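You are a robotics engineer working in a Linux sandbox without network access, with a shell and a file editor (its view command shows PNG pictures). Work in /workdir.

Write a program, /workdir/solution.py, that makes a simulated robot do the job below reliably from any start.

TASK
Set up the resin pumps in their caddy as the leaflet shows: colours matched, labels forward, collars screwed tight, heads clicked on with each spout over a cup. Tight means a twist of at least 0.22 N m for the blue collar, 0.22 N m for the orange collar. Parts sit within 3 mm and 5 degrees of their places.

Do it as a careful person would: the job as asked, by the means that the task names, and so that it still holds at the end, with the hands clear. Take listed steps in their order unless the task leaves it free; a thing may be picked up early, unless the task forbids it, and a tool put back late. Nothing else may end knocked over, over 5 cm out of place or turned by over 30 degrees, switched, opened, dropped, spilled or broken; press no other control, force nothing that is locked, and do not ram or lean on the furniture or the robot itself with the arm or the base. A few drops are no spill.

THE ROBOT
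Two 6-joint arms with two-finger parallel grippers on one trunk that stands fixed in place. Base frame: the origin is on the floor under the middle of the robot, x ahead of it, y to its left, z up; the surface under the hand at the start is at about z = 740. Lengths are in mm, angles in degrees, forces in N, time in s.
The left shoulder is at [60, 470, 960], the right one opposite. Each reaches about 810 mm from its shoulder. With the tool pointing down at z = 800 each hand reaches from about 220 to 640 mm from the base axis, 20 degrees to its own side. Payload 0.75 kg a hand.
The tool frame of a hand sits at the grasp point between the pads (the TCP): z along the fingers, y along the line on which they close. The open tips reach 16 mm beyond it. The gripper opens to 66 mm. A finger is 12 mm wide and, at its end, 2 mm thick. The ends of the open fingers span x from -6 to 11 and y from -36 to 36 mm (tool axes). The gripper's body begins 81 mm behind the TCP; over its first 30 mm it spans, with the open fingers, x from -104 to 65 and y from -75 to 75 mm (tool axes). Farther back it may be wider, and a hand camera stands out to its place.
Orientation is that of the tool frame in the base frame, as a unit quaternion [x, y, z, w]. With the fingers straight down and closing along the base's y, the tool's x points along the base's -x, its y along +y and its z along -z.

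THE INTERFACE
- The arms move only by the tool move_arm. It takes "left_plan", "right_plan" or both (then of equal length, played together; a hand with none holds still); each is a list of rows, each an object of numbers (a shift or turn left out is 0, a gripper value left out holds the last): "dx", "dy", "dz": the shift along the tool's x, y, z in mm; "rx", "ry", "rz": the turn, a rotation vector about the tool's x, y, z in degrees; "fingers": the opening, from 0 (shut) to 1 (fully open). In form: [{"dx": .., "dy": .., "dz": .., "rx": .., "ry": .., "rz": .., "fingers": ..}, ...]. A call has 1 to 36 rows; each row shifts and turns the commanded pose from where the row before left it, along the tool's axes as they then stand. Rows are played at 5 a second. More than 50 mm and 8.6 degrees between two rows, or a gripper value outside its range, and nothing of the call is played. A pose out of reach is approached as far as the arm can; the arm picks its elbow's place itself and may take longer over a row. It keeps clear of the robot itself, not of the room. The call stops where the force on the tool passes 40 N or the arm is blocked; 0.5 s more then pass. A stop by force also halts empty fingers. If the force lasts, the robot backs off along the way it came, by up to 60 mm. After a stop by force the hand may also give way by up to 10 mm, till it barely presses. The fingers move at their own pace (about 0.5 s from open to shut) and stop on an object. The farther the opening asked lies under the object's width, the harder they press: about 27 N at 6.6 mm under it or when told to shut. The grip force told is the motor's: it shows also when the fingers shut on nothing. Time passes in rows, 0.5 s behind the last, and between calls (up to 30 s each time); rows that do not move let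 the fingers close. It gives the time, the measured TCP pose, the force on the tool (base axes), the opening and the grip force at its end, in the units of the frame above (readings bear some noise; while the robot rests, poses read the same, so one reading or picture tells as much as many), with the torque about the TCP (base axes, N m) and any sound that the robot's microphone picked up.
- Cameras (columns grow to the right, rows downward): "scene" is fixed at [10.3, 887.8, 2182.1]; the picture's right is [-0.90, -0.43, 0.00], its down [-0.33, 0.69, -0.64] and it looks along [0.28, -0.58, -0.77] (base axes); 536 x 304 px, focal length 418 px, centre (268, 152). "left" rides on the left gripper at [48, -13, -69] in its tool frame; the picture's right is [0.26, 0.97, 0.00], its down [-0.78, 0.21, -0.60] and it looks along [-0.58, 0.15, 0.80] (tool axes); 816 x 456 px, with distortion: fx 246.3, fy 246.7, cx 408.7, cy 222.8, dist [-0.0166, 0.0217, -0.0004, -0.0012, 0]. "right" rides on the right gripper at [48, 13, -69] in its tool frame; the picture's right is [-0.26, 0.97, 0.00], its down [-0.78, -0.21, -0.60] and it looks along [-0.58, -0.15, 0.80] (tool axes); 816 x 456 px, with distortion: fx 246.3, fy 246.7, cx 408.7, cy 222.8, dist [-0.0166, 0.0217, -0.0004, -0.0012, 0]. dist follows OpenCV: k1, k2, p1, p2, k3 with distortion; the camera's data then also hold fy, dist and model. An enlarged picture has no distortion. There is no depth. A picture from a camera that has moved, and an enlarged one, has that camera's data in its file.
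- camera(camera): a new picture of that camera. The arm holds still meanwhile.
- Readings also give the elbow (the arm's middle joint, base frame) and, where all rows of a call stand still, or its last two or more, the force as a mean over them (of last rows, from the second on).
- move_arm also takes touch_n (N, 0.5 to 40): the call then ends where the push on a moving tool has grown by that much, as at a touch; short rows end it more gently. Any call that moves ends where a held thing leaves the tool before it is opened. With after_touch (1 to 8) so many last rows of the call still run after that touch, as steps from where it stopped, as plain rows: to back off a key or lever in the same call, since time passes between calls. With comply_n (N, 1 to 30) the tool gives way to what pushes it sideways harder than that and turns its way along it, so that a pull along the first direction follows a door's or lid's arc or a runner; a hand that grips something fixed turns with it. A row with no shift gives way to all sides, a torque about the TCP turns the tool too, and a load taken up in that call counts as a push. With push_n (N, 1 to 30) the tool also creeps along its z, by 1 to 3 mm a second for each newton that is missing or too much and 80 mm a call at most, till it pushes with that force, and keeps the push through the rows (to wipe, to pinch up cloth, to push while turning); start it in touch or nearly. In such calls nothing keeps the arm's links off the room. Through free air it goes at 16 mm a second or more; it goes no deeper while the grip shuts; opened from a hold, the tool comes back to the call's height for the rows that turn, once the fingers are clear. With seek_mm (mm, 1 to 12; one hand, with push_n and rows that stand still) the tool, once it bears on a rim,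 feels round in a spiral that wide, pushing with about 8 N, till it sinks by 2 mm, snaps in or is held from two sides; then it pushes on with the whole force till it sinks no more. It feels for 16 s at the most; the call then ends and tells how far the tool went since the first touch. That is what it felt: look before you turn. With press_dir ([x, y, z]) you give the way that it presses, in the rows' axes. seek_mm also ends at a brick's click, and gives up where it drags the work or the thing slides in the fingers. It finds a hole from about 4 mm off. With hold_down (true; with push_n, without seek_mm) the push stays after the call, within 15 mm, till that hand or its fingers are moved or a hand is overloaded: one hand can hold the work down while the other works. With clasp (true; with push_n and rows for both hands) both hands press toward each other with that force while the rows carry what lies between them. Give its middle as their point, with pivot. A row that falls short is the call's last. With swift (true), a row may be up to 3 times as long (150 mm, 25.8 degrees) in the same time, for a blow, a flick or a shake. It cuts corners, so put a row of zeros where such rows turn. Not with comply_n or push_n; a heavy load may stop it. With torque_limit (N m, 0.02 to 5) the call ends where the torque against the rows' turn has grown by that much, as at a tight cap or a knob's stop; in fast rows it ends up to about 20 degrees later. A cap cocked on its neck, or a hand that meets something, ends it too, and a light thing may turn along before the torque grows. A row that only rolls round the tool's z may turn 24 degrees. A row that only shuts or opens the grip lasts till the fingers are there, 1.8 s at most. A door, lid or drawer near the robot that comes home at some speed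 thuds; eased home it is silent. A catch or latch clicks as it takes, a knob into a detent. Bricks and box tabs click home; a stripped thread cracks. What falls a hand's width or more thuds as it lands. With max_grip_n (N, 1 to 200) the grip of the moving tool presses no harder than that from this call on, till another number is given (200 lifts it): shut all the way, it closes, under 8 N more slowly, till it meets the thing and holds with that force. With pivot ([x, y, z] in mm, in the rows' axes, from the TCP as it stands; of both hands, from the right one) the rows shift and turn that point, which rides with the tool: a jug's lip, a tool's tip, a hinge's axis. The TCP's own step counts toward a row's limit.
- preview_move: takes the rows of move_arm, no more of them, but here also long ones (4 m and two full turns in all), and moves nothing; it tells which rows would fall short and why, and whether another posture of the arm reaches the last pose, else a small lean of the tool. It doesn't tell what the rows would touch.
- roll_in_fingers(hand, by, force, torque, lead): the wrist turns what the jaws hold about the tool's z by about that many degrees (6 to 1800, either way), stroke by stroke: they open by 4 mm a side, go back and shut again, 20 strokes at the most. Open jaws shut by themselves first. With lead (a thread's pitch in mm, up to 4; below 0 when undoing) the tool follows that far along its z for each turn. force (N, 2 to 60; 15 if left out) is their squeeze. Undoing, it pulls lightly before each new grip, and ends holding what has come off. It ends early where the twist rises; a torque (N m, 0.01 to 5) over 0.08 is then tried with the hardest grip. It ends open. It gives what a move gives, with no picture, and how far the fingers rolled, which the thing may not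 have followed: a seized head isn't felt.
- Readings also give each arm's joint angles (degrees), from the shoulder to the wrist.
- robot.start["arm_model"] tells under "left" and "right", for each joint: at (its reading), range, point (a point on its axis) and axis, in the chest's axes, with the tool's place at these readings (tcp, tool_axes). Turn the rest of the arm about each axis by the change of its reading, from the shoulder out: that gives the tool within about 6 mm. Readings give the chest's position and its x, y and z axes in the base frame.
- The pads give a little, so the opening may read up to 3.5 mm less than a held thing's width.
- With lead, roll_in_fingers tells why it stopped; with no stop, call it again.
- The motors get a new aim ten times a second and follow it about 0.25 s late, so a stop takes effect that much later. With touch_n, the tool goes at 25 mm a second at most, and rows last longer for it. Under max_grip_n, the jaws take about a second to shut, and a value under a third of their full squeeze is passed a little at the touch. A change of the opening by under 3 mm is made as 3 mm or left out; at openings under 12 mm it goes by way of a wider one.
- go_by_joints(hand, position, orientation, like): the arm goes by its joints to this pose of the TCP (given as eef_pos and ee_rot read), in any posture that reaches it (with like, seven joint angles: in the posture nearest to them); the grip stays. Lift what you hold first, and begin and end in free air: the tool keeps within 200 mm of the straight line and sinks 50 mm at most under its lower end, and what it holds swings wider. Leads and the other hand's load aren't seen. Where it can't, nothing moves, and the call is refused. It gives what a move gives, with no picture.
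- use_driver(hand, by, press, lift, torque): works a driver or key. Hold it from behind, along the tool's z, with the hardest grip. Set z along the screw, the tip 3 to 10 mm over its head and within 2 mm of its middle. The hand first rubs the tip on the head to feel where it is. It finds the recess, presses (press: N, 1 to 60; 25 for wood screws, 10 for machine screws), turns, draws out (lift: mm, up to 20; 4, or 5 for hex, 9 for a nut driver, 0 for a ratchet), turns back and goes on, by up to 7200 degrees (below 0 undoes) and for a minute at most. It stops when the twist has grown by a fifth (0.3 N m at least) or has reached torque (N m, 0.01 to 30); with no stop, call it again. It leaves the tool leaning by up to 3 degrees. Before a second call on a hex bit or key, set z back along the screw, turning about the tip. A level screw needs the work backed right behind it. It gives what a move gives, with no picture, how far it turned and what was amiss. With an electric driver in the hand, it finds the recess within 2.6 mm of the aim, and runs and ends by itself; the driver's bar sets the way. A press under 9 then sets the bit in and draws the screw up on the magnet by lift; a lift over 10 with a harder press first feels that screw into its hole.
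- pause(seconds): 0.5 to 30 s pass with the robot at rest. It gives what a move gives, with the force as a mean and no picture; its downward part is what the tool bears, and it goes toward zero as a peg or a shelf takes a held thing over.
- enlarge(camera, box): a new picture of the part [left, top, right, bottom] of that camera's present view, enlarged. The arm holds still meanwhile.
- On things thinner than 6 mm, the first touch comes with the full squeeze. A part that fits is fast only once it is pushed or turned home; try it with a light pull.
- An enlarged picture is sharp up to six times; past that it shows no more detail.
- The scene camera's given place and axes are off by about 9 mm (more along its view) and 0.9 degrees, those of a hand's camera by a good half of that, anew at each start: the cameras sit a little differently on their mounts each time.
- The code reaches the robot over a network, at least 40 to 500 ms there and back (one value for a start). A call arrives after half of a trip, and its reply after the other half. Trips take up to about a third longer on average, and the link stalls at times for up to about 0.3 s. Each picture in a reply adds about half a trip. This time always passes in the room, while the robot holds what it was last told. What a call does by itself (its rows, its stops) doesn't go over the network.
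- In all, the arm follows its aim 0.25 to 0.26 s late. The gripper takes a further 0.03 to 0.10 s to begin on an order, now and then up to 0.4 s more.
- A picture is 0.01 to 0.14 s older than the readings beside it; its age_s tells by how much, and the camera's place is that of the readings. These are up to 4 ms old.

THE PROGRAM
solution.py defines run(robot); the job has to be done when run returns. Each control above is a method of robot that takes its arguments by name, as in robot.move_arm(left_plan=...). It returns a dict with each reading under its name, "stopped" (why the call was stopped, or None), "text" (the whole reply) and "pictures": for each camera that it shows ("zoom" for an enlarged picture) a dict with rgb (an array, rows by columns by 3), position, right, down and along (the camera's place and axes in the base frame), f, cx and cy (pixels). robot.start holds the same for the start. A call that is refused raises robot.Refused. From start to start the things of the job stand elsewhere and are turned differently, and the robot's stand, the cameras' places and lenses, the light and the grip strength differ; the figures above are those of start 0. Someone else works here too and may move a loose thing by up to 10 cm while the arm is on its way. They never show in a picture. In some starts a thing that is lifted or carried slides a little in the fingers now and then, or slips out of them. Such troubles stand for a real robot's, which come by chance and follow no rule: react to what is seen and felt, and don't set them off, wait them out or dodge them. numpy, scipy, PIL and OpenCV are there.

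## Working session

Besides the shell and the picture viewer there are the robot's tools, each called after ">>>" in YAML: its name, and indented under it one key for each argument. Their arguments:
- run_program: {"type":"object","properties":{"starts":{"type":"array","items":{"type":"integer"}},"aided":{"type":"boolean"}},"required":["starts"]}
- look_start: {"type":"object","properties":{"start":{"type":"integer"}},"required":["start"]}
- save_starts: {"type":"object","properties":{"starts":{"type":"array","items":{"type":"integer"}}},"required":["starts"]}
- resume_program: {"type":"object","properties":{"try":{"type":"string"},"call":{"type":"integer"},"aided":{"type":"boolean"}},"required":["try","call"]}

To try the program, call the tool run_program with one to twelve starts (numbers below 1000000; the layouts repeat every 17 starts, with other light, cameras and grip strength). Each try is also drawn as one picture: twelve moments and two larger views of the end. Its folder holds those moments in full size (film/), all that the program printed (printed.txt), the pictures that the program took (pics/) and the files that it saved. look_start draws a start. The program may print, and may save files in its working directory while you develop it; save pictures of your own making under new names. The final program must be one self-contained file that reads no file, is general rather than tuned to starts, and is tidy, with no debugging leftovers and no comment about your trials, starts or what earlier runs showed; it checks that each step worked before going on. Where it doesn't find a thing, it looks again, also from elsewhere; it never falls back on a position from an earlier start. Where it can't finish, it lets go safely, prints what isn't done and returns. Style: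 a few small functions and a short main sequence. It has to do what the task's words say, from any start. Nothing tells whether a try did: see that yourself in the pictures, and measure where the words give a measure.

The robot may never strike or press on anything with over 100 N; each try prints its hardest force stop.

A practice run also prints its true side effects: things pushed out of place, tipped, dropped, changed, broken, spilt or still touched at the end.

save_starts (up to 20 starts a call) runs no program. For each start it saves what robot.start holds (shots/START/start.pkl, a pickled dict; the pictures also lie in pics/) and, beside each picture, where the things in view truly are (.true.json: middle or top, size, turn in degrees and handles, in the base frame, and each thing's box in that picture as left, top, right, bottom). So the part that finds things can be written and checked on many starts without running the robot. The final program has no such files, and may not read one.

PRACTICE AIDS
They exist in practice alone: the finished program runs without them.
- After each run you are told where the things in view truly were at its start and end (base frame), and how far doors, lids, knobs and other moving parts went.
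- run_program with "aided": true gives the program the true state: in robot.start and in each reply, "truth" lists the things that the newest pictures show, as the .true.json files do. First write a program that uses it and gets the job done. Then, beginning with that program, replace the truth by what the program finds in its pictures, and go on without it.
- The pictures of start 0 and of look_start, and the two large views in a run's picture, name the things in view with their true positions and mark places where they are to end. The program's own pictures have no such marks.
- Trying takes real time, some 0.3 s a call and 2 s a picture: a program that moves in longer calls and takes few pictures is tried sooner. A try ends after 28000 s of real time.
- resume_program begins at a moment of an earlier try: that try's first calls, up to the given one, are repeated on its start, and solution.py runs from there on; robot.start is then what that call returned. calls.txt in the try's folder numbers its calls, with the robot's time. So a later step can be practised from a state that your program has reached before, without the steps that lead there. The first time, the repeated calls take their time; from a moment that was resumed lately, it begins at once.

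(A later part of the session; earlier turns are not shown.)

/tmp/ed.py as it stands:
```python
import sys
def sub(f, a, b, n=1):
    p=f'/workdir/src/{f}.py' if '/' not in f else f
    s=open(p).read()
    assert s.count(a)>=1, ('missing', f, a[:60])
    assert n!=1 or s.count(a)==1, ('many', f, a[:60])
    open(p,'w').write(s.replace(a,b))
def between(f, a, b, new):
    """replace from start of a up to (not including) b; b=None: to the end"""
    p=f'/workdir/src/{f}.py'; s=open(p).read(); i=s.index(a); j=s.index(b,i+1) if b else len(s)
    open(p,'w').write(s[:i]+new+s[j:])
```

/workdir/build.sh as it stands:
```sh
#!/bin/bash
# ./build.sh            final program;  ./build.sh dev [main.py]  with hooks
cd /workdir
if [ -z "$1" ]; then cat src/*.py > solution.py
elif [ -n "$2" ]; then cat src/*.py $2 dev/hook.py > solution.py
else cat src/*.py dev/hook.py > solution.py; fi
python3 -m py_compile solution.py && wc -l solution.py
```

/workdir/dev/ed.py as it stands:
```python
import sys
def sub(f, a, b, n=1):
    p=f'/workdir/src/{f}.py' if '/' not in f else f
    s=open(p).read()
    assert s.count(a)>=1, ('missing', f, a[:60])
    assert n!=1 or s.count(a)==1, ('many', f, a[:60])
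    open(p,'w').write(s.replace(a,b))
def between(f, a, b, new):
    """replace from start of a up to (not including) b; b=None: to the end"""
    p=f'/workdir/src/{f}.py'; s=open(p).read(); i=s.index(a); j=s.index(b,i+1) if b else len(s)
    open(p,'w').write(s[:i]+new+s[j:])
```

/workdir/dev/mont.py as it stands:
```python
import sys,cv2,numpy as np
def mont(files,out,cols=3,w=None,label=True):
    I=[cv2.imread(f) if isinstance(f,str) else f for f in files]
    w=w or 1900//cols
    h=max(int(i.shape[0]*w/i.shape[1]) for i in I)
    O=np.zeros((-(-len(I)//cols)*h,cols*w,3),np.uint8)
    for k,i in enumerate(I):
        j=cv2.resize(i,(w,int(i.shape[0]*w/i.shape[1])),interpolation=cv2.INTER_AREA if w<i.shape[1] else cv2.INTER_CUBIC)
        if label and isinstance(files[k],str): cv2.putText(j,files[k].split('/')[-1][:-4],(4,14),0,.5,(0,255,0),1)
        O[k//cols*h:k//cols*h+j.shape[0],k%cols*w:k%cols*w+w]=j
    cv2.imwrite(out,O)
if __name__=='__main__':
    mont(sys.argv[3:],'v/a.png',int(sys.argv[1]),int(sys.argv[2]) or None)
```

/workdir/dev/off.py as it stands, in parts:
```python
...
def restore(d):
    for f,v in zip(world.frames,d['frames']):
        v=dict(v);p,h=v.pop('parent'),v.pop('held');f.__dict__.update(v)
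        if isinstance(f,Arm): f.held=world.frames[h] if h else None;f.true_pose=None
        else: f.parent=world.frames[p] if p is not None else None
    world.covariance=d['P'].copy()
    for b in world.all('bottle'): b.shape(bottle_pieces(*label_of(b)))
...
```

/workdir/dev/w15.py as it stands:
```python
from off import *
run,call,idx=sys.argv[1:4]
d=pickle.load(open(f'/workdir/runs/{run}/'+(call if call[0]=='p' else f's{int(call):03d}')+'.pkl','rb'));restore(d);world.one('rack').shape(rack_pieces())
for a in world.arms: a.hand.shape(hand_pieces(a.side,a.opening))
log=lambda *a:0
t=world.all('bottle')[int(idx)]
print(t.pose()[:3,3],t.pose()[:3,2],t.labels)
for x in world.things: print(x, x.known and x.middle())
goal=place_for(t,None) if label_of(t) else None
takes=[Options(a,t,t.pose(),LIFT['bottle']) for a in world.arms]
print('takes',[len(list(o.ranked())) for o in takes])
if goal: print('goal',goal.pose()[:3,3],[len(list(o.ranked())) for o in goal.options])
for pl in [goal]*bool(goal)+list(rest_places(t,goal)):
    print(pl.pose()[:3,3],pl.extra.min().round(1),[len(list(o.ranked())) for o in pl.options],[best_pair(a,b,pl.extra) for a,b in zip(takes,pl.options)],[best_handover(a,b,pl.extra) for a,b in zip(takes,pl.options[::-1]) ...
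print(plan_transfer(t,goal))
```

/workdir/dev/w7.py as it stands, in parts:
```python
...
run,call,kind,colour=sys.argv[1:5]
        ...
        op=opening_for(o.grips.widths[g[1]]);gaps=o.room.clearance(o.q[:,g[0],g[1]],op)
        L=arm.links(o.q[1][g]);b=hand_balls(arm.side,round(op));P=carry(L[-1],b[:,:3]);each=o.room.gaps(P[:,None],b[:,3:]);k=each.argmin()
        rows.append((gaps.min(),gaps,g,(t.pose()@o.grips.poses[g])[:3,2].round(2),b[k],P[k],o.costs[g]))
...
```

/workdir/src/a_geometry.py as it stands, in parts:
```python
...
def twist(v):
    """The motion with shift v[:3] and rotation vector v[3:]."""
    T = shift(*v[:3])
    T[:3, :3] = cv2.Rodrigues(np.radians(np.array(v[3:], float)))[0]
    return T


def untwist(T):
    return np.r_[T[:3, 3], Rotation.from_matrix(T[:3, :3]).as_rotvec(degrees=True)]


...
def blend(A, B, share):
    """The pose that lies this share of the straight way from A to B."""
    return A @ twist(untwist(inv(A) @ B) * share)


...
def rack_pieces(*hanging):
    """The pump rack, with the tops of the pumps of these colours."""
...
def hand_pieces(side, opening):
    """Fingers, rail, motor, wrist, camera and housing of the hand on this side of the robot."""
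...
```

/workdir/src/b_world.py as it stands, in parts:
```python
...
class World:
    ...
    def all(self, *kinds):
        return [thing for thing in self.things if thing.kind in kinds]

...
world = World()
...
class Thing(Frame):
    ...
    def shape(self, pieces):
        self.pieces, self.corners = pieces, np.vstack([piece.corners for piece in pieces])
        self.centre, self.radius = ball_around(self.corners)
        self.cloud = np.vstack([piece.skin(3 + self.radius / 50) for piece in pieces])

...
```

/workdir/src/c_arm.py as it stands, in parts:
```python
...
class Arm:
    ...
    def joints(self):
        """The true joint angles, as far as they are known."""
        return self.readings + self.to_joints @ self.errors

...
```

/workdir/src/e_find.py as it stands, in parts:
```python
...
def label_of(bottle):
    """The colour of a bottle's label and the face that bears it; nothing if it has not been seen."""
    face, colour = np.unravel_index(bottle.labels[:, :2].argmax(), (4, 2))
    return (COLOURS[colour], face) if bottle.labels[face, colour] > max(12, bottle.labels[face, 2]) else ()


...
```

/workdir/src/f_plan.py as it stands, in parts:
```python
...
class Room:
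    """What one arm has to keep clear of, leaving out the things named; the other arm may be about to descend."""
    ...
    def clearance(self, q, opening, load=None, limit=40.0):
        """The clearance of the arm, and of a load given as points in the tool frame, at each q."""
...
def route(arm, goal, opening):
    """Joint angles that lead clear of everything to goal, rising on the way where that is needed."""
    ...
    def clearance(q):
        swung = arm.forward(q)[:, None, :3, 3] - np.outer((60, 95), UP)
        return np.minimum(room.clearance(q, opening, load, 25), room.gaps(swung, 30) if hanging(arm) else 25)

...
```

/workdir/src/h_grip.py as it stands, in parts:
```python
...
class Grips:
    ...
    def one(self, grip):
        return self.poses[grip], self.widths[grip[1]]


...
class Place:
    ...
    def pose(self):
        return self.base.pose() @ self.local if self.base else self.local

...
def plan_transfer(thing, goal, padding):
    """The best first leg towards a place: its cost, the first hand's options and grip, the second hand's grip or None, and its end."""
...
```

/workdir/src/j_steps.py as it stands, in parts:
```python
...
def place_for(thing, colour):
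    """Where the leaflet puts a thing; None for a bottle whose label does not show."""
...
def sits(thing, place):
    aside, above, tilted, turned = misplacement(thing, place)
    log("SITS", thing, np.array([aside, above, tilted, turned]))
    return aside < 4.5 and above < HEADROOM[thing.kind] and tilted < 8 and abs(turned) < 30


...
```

```bash
cd /workdir; cat src/i_hands.py src/j_steps.py src/z_main.py | tail -c +29001; cat dev/hook.py
```

```text
# ======================= development hooks (not part of the final program)
import pickle, time, traceback, sys
np.set_printoptions(precision=1, suppress=True, linewidth=200)
DEV = dict(log=open("log.txt", "w"), n=0, truth={}, t0=time.time(), time=0, calls=0)
def log(*a):
    print(f"[{DEV['calls']} t{DEV['time']:.0f}]", *a, file=DEV["log"], flush=True)
def snapshot():
    out = []
    for f in world.frames:
        d = {k: v for k, v in f.__dict__.items() if k in ("local", "known", "colour", "kind", "errors", "readings", "to_joints", "leftover", "opening", "grey", "labels", "name", "width", "lead", "play", "fast")}
        d["parent"] = world.frames.index(f.parent) if getattr(f, "parent", None) else None
        d["held"] = world.frames.index(f.held) if getattr(f, "held", None) else None
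        out.append(d)
    return dict(frames=out, P=world.covariance.astype(np.float64), truth=dict(DEV["truth"]))
class Spy:
    def __init__(s, robot):
        s.robot, s.start, s.Refused = robot, robot.start, robot.Refused
        s.keep(robot.start)
    def keep(s, r):
        ts = r.get("truth") or []
        for name in {t["name"] for t in ts}:
            new = [t for t in ts if t["name"] == name]
            if name == "dosing cup" and len(new) == 1:
                old = DEV["truth"].get(name, [])
                new += sorted(old, key=lambda t: -norm(np.subtract(t["centre"], new[0]["centre"])))[:len(old) > 1 or (len(old) == 1 and norm(np.subtract(old[0]["centre"], new[0]["centre"])) > 30)]
            DEV["truth"][name] = new
    def __getattr__(s, name):
        def call(**k):
            r = getattr(s.robot, name)(**k)
            if name == "preview_move":
                DEV["calls"] += 0; log("    preview", r["text"][:90]); return r
            DEV["calls"] += 1; DEV["time"] = r.get("time", DEV["time"]); s.keep(r); DEV["reply"] = r
            DEV.setdefault("all", []).append((name, k, {a: b for a, b in r.items() if a not in ("pictures", "truth")}))
            if name != "enlarge":
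                h = k.get("hand") or ("left" if "left_plan" in k else "right")
                extra = " | ".join(l for l in r["text"].split("\n") if not l.startswith(("time", "left_", "right_", "chest", "picture", "scene", "Picture")) and "joints allow" not in l and "stops so far" not in l)[:700]
                log("   ", name, h, len(k.get(h + "_plan", ())), {a: b for a, b in k.items() if "plan" not in a}, r[h + "_eef_pos"], "F", r[h + "_force"], "w", r[h + "_gripper_width"], f"Tz {world.arms[h == 'right'].pose()[:3, 2] @ r[h + '_ft_torque']:.2f} q6 {r[h + '_joint angles'][6]}" * (DEV.get("tz", 0)), extra)
            return r
        return call
_photograph = photograph
def photograph(arm, points):
    p = _photograph(arm, points); DEV["n"] += 1; p.n = DEV["n"]
    d = DEV["reply"]["pictures"]["zoom"]
    pickle.dump(dict(snapshot(), jpg=cv2.imencode(".jpg", np.ascontiguousarray(d["rgb"][..., ::-1]), [cv2.IMWRITE_JPEG_QUALITY, 96, cv2.IMWRITE_JPEG_SAMPLING_FACTOR, cv2.IMWRITE_JPEG_SAMPLING_FACTOR_444])[1], f=p.f, centre=p.centre, arm=arm.name, call=DEV["calls"]), open(f"p{p.n:03d}.pkl", "wb"))
    log("PIC", p.n, arm.name, "f", round(p.f))
    return p
TRUE_NAME = {"caddy": "pump caddy", "rack": "pump board", "board": "bottle board", "leaflet": "leaflet", "cup": "dosing cup", "blue cup": "dosing cup", "orange cup": "dosing cup", "blue bottle": "square resin bottle", "orange bottle": "square hardener bottle", "blue head": "blue pump head", "orange head": "orange pump head"}
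def truth_error(thing, T=None):
    T = thing.pose() if T is None else T
    names = ["square resin bottle", "square hardener bottle"] if str(thing) == "bottle" else [TRUE_NAME.get(str(thing), str(thing))]
    ts = [t for n in names for t in DEV["truth"].get(n, [])]
    if not ts: return ""
    m = carry(T, thing.centre)[0]; t = min(ts, key=lambda t: norm(m - t["centre"]))
    return f"err {m - t['centre']} tilt {angle_between(T[:3, 2], UP):.0f}/{t['tilt']} yaw {yaw_of(T):.0f}/{t['yaw']:.0f}"
_fine = fine_step
def fine_step(arm, point, move, *a, **k):
    if not k: log("      fine", np.array(move), f"z {carry(arm.pose(), point)[0, 2]:.1f}")
    return _fine(arm, point, move, *a, **k)
_fuse = World.fuse
def fuse(self, residual, noise):
    fit = getattr(residual, "__self__", None)
    if fit is None: return _fuse(self, residual, noise)
    s = fit.surprise(); _fuse(self, residual, noise)
    if fit.thing.kind != "hand": log("  fused", fit.thing, f"q {fit.quality:.2f} seen {fit.seen:.2f} chi {s:.0f}", truth_error(fit.thing))
World.fuse = fuse
def traced(name):
    f = globals()[name]
    def g(*a, **k):
        show = lambda v: getattr(v, "name", None) or (str(v) if isinstance(v, (Thing, str, int, float)) else "")
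        t = time.process_time()
        if name in MARK: pickle.dump(snapshot(), open(f"s{DEV['calls']:03d}.pkl", "wb"))
        if name != "settle": log(">>", name, *[show(v) for v in a])
        try: r = f(*a, **k)
        except Trouble as e:
            log("!!", name, e); raise
        if name == "plan_transfer" and r[1] is None: log("<< plan none")
        elif name == "plan_transfer": log("<< plan", round(r[0], 1), r[1].arm.name, describe(r[1].grips, r[2]), r[3] and describe(r[1].grips, r[3]), r[4].pose()[:3, 3], f"cpu {time.process_time() - t:.1f}")
        elif name in ("ease_down", "settle", "refit"): log("<<", name, r if r is None else round(r, 1))
        return r
    globals()[name] = g
def describe(g, k):
    T = g.poses[k]; return f"w{g.widths[k[1]]} h{k[0] * 15} lean{angle_between(T[:3, 2], -UP) * (1 if T[2, 0] < 0 else -1):.0f} at{T[:3, 3]}"
MARK = ("bring_caddy", "install", "tighten", "click_on", "aim_spout")
for name in MARK + ("plan_transfer", "pick_up", "hand_over", "set_down", "locate", "let_go", "settle", "recover", "ease_down", "wiggle", "call_watcher", "refit", "drag_caddy", "scan", "draw_out"):
    if name in globals(): traced(name)
def resume(robot, path):
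    """world as it was at a mark of an earlier try"""
    robot.start["pictures"] = dict(robot.start.get("pictures") or {})
    for n in ("left", "right"):
        if n not in robot.start["pictures"]: robot.start["pictures"][n] = dict(rgb=np.zeros((456, 816, 3), np.uint8), f=246.3, cx=408.7, cy=222.8)
    furnish(robot); d = pickle.loads(path)
    for p in world.all("pump"): p.seats[world.one("rack")] = shift(*RACK_HOLE[p.colour])
    for f, v in zip(world.frames, d["frames"]):
        v = dict(v); p, h = v.pop("parent"), v.pop("held"); f.__dict__.update(v)
        if isinstance(f, Arm): f.held = world.frames[h] if h else None; f.true_pose = None; f.hand.shape(hand_pieces(f.side, f.opening))
        else: f.parent = world.frames[p] if p is not None else None
    world.covariance = d["P"].copy(); world.one("rack").shape(rack_pieces()); DEV["truth"].update(d["truth"])
    for b in world.all("bottle"): b.shape(bottle_pieces(*label_of(b)))
    for arm in world.arms:
        if arm.name + "_joint angles" in robot.start: arm.note(robot.start)
_run = run
def run(robot):
    try: _run(Spy(robot))
    except Exception:
        log(traceback.format_exc()); print(traceback.format_exc()[-900:])
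    pickle.dump(snapshot(), open("end.pkl", "wb")); pickle.dump((DEV.get("all"), {a: b for a, b in robot.start.items() if a != "pictures"}), open("calls.pkl", "wb"))
    log("real", round(time.time() - DEV["t0"]), "cpu", round(time.process_time()))
```

```bash
cd /workdir/dev; sed -i 's/hand_balls(arm.side,round(op))/hand_balls(arm.side,round(op),PADDING)/' w7.py; sed -i 's/print(plan_transfer(t,goal))/print(plan_transfer(t,goal,PADDING))/' w15.py
cat > w23.py <<'EOF'
from off import *
log=lambda *a:0
def load(run,call):
    d=pickle.load(open(f'/workdir/runs/{run}/'+(call if call[0]=='p' else f's{int(call):03d}')+'.pkl','rb'));restore(d);world.one('rack').shape(rack_pieces())
    for a in world.arms: a.hand.shape(hand_pieces(a.side,a.opening))
if __name__=='__main__':
    load('028_start49','p098')
    t=world.one('collar','blue'); print(t.pose()[:3,3],t.pose()[:3,2])
    for pad in (8,1):
        t0=time.time();r=plan_transfer(t,place_for(t,'blue'),pad);print(pad,r[0],r[1] and r[1].arm.name,r[2],r[3],time.time()-t0)
    for run in ('028_start38','028_start46','028_start35'):
        ss=sorted(glob.glob(f'/workdir/runs/{run}/s[0-9]*.pkl'));print(run,[os.path.basename(s) for s in ss][:5])
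        for s in ss[1:3]:
            load(run,os.path.basename(s)[1:-4])
            for t in world.all('bottle'):
                if not label_of(t): print('no label');continue
                t0=time.time();g=place_for(t,None)
                if sits(t,g): continue
                r=plan_transfer(t,g,8);print(os.path.basename(s),t,round(r[0],1),r[1] and r[1].arm.name,r[2],r[3],round(time.time()-t0,1))
                arm=r[1].arm;t0=time.time();p=route(arm,r[1].q[0][r[2]],66);print('  route',len(p),round(time.time()-t0,1))
EOF
python3 w23.py; cat ../src/a_geometry.py | sed -n 1,110p
```

```text
[ 637.5 -231.   745.6] [0.1 0.2 1. ]
8 inf None None None 6.397278308868408
1 6.887503717833199 right (np.int64(11), np.int64(71)) None 5.783004283905029
028_start38 ['s065.pkl', 's102.pkl', 's174.pkl', 's211.pkl', 's257.pkl']
no label
no label
"""Sets up two resin pumps in their caddy: bottles, pumps, collars, heads and cups.

The hand cameras fit solid models to their pictures. One Kalman filter holds the
poses of all things together with the errors of both arms. Grips and paths are
chosen by reach and clearance, and every step is looked at before the next begins.
Lengths are in mm, angles in degrees, forces in N.
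"""
import contextlib
import functools
import itertools

import cv2
import numpy as np
from numpy.linalg import inv, norm
from scipy.spatial import ConvexHull, cKDTree
from scipy.spatial.transform import Rotation

TABLE = 740.0
STAND_FRONT, STAND_TOP, MAST_X, MAST_RADIUS = 180.0, 835.0, -180.0, 110.0
WORK_AREA = ((180, -640), (760, 520))
COLOURS = ("blue", "orange")
UP = np.array([0.0, 0.0, 1.0])


class Trouble(Exception):
    """A step did not go as it should."""


# ---------------------------------------------------------------- rigid motions

def shift(x=0.0, y=0.0, z=0.0):
    """A translation; arrays give a stack of them."""
    offset = np.stack(np.broadcast_arrays(x, y, z), -1)
    T = np.zeros(offset.shape[:-1] + (4, 4)) + np.eye(4)
    T[..., :3, 3] = offset
    return T


def turn(axis, angle):
    """A rotation about "x", "y" or "z"; an array gives a stack of them."""
    i, j = {"x": (1, 2), "y": (2, 0), "z": (0, 1)}[axis]
    angle = np.radians(angle)
    T = np.zeros(np.shape(angle) + (4, 4)) + np.eye(4)
    T[..., i, i] = T[..., j, j] = np.cos(angle)
    T[..., j, i], T[..., i, j] = np.sin(angle), -np.sin(angle)
    return T


def twist(v):
    """The motion with shift v[:3] and rotation vector v[3:]."""
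    T = shift(*v[:3])
    T[:3, :3] = cv2.Rodrigues(np.radians(np.array(v[3:], float)))[0]
    return T


def untwist(T):
    return np.r_[T[:3, 3], Rotation.from_matrix(T[:3, :3]).as_rotvec(degrees=True)]


def adjoint(T):
    """Takes a small twist from the axes of T to the axes in which T is given."""
    A = np.zeros((6, 6))
    A[:3, :3] = A[3:, 3:] = T[:3, :3]
    A[:3, 3:] = np.radians(np.cross(T[:3, 3], T[:3, :3].T).T)
    return A


def carry(T, points):
    """The points moved by T, or by each of a stack."""
    return np.atleast_2d(points) @ np.swapaxes(T[..., :3, :3], -1, -2) + T[..., None, :3, 3]


def unit(v):
    return v / (norm(v, axis=-1, keepdims=True) + 1e-12)


def angle_between(a, b):
    return np.degrees(np.arccos(np.clip((unit(a) * unit(b)).sum(-1), -1, 1)))


def aligning(a, b):
    """The least rotation that takes direction a to direction b, or a stack of them."""
    turns = unit(np.cross(a, b) + 1e-12) * angle_between(a, b)[..., None]
    T = np.zeros((*turns.shape[:-1], 4, 4)) + np.eye(4)
    T[..., :3, :3] = Rotation.from_rotvec(turns.reshape(-1, 3), degrees=True).as_matrix().reshape(*turns.shape, 3)
    return T


def blend(A, B, share):
    """The pose that lies this share of the straight way from A to B."""
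    return A @ twist(untwist(inv(A) @ B) * share)


def combos(*values):
    """All combinations of the values, as one array for each argument."""
    return np.array(list(itertools.product(*values)), float).T


def yaw_of(T):
    return np.degrees(np.arctan2(T[1, 0], T[0, 0]))


def wrap(angle):
    return (angle + 180) % 360 - 180


# ---------------------------------------------------------------- solid models

def ball_around(points):
    centre = (points.min(0) + points.max(0)) / 2Traceback (most recent call last):
  File "/workdir/dev/w23.py", line 18, in <module>
    if sits(t,g): continue
       ~~~~^^^^^
  File "/workdir/src/j_steps.py", line 43, in sits
    log("SITS", thing, np.array([aside, above, tilted, turned]))
    ^^^
NameError: name 'log' is not defined
```

```bash
cd /workdir/dev; echo "log=lambda *a:0" >> off.py; python3 - <<'EOF'
from ed import *
sub('a_geometry','''def blend(A, B, share):
    """The pose that lies this share of the straight way from A to B."""
    return A @ twist(untwist(inv(A) @ B) * share)


''','')
EOF
grep -n "blend" ../src/*.py; sed -i 's/for s in ss\[1:3\]/for s in ss[1:4]/; s/for pad in (8,1)/for pad in ()/' w23.py; python3 w23.py
```

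```text
[ 637.5 -231.   745.6] [0.1 0.2 1. ]
028_start38 ['s065.pkl', 's102.pkl', 's174.pkl', 's211.pkl', 's257.pkl']
no label
no label
no label
s211.pkl blue bottle 1.3 left (np.int64(0), np.int64(73)) None 1.1
  route 90 0.0
028_start46 ['s071.pkl', 's103.pkl', 's138.pkl', 's185.pkl', 's249.pkl']
s103.pkl blue bottle 3.5 left (np.int64(0), np.int64(153)) None 1.0
  route 83 0.0
s103.pkl orange bottle 8.7 left (np.int64(12), np.int64(306)) (np.int64(3), np.int64(75)) 1.8
  route 85 0.0
s138.pkl blue bottle 2.0 right (np.int64(11), np.int64(59)) None 0.0Traceback (most recent call last):
  File "/workdir/dev/w23.py", line 20, in <module>
    arm=r[1].arm;t0=time.time();p=route(arm,r[1].q[0][r[2]],66);print('  route',len(p),round(time.time()-t0,1))
                                  ~~~~~^^^^^^^^^^^^^^^^^^^^^^^^
  File "/workdir/src/f_plan.py", line 128, in route
    raise Trouble(f"no clear way for the {arm.name} arm")
off.Trouble: no clear way for the right arm
```

```bash
cd /workdir/dev; cat > w24.py <<'EOF'
from w23 import *
load('028_start46','138')
for a in world.arms: print(a.name,a.pose()[:3,3])
l=world.arms[0]
t=[b for b in world.all('bottle') if label_of(b)[0]=='blue'][0]
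g=place_for(t,None);r=plan_transfer(t,g,8);arm=r[1].arm
room=Room(arm);print(room.clearance(np.array([arm.joints(),r[1].q[0][r[2]]]),66))
room=Room(arm,l.hand);print(room.clearance(np.array([arm.joints(),r[1].q[0][r[2]]]),66))
EOF
python3 w24.py; cat ../src/g_look.py
```

```text
left [248.3  43.2 923.5]
right [ 266.6 -480.6  996.9]
[ 40.  -35.9]
[40.  37.8]
# ---------------------------------------------------------------- looking

SEARCH_SPOTS = [(540, -70), (480, -330), (500, 160), (440, -480), (630, 200), (610, -400), (400, 280),
                (330, -80), (300, -320), (300, 150), (650, 50), (640, -200), (560, 380), (300, -520), (580, -560)]
LOOSE = ("bottle", "collar", "head", "cup")


def by_nearness(point):
    return sorted(world.arms, key=lambda arm: norm(arm.shoulder - point))


def make_way(arm):
    """Takes the other arm aside, unless it holds something."""
    if not arm.other().held:
        try:
            park(arm.other())
        except Trouble:
            if not arm.held:
                park(arm)
                park(arm.other())


def look(arms, target, *wishes):
    """Brings the camera that is best placed to look at a target, the first arm's if it is about as good; gives that arm."""
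    choices = [(cost + 2.5 * rank, q, arm) for rank, arm in enumerate(arms) for cost, q in viewpoints(arm, target, *wishes)]
    if not choices:
        raise Trouble("no camera can get a view")
    _, q, arm = min(choices, key=lambda choice: choice[0])
    make_way(arm)
    go(arm, q, FULL_OPENING)
    return arm


def find_fingers(arm):
    """Learns how the camera sits on its mount from where the fingers show."""
    picture = photograph(arm, carry(arm.pose(), combos((-25, 25), (-55, 55), (-25, 25)).T))
    starts = arm.pose() @ shift(*combos(*[(-7, 0, 7)] * 3))
    fit = max((Fit(picture, arm.hand, T, np.diag(spread(3, 0.4) ** 2)) for T in starts), key=lambda fit: fit.contrast)
    if fit.quality > 0.7:
        world.fuse(fit.residual, fit.noise)
    return fit.quality > 0.7


def confirm(picture, thing):
    """Tells whether a thing shows where it is believed to be, and learns what the picture tells of it."""
    found = track(picture, thing)
    if found:
        set_label(thing, thing.labels + read_label(picture, thing, thing.pose()))
    return found


def refit(picture, thing):
    """Finds a thing that has slid or tipped a little from where it is believed to be."""
    changes, pivot = np.vstack([np.zeros(6), np.diag(spread(7, 18)), -np.diag(spread(7, 18))]), thing.pivot()
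    if thing.parent in world.arms:
        changes = np.vstack([changes, np.outer((-50, -40, -30, -9, 9, 30, 40, 50), np.eye(6)[4])])
    starts = [thing.pose() @ pivot @ twist(change) @ inv(pivot) for change in changes]
    fit = max((Fit(picture, thing, T, thing.covariance(spread(4, 7))) for T in starts), key=lambda fit: fit.quality)
    if fit.quality < GOOD_FIT + 0.12 or match(picture, thing, fit.T)[0] < 0.3:
        return False
    thing.put(fit.T, spread(6, 8), thing.parent)
    world.fuse(fit.residual, fit.noise)
    return True


def recognise(arm, thing):
    """Looks at a thing from where the arm stands, and round about if it has moved; tells whether it was found."""
    picture = photograph(arm, thing.marks(100, 12))
    if confirm(picture, thing) or thing.kind in LIES and refit(picture, thing):
        return True
    fit = discover(photograph(arm, thing.marks(100, 110)), thing, thing.middle())
    if fit:
        adopt(fit)
    return bool(fit) and confirm(photograph(arm, thing.marks(100, 12)), thing)


def view(thing, slant, directions, arms=None):
    """Looks at a thing from another direction than those listed and adds it to them; tells whether it was found."""
    arm = look(arms or by_nearness(thing.middle()), thing.middle(), 130 + thing.radius, slant, directions, thing)
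    directions.append(thing.middle() - arm.camera.pose()[:3, 3])
    return recognise(arm, thing)


def scan(spot, things, slant):
    """Looks over the table round a spot for these things; gives places where their colours show unexplained."""
    arm = look(by_nearness(spot), spot, 330, slant)
    picture = photograph(arm, spot + combos((-150, 150), (-150, 150), (0, 90)).T)
    for thing in world.all("caddy", "rack", "board"):
        if thing.known:
            track(picture, thing)
    for thing in things:
        fit = not thing.known and discover(picture, thing)
        if fit:
            adopt(fit)
            confirm(picture, thing)
    return [lead for thing in things if not thing.known for lead in likely_spots(picture, thing)[:1]]


def search(*things, near=None, count=40):
    """Looks over the table, from one place after another and closer at what may be them, till these things are found."""
    spots = [np.array([*spot, TABLE + 10]) for spot in SEARCH_SPOTS]
    if near is not None:
        spots = sorted(spots + [np.r_[near[:2], TABLE + 10]], key=lambda spot: norm(spot - near))
    agenda, followed = [(spot, slant) for slant in (15, 45) for spot in spots], []
    for _ in range(count):
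        if agenda and not all(thing.known for thing in things):
            spot, slant = agenda.pop(0)
            with contextlib.suppress(Trouble):
                for lead in scan(spot, things, slant):
                    tried = sum(norm(lead - other) < 70 for other in followed)
                    if tried < 2:
                        followed.append(lead)
                        agenda.insert(1 + 3 * tried, (lead, 20 + 25 * tried))
    missing = [str(thing) for thing in things if not thing.known]
    if missing:
        raise Trouble("cannot find the " + ", ".join(missing))


def sight(thing, views, arms):
    """Looks at a thing till it has been seen from so many sides; tells whether it was seen at all."""
    directions, found = [], 0
    for slant in (15, 45, 35, 25, 50)[:views + 2]:
        found += found < views and view(thing, slant, directions, arms)
    return found > 0


def locate(thing, views=2, arms=None):
    """Makes sure where a thing is; if it is gone, looks where it may have dropped into, and then everywhere."""
    if thing.known and sight(thing, views, arms):
        return
    if thing.fast:
        raise Trouble(f"cannot make out the {thing}")
    last = thing.middle() if thing.middle()[2] > TABLE else None
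    for base, local in thing.seats.items():
        thing.put(base.pose() @ local, spread(3, 3), base)
        if sight(thing, views, arms):
            return
    for _ in range(3):
        thing.known = False
        search(thing, near=last)
        if sight(thing, views, arms):
            return
    thing.known = False
    raise Trouble(f"cannot make out the {thing}")


def find_leaflet(leaflet):
    for y in (-100, 0, -200):
        if not leaflet.known:
            spot = np.array([740, y, TABLE + 60])
            arm = look(world.arms[::-1], spot, 470, 55, [(0.3, 1, -0.7), (0.3, -1, -0.7)])
            place_leaflet(leaflet, photograph(arm, spot + combos((-150, 300), (-400, 400), (-60, 260)).T))


def find_rack():
    rack = world.one("rack")
    locate(rack, 1)
    rack.shape(rack_pieces())
    for pump in world.all("pump"):
        pump.seats[rack] = shift(*RACK_HOLE[pump.colour])
        pump.put(rack.pose() @ pump.seats[rack], spread(1.5, 1.5))


def check_loose_things():
    for thing in sorted(world.all(*LOOSE), key=lambda thing: thing.middle()[1]):
        locate(thing, 1)


def survey():
    """Finds everything on the table, and learns the errors of both arms from the caddy."""
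    for arm in world.arms:
        park(arm)
        for y in (350, 250, 150):
            if find_fingers(arm):
                break
            look([arm], np.array([300, y * arm.side, TABLE]), 330, 10)
    for arm in world.arms[::-1]:
        locate(world.one("caddy"), 4, [arm])
    find_rack()
    find_leaflet(world.one("leaflet"))
    search(*world.all(*LOOSE))
    with contextlib.suppress(Trouble):
        search(world.one("board"), near=world.all("bottle")[0].middle(), count=5)
    check_loose_things()
```

```bash
cd /workdir; ./build.sh dev; rm -rf /tmp/src_029; cp -r src /tmp/src_029; df -h . | tail -1; du -sh runs
```

```text
2468 solution.py
/dev/vda        252G  8.1G   74G  10% /
6.6G	runs
```

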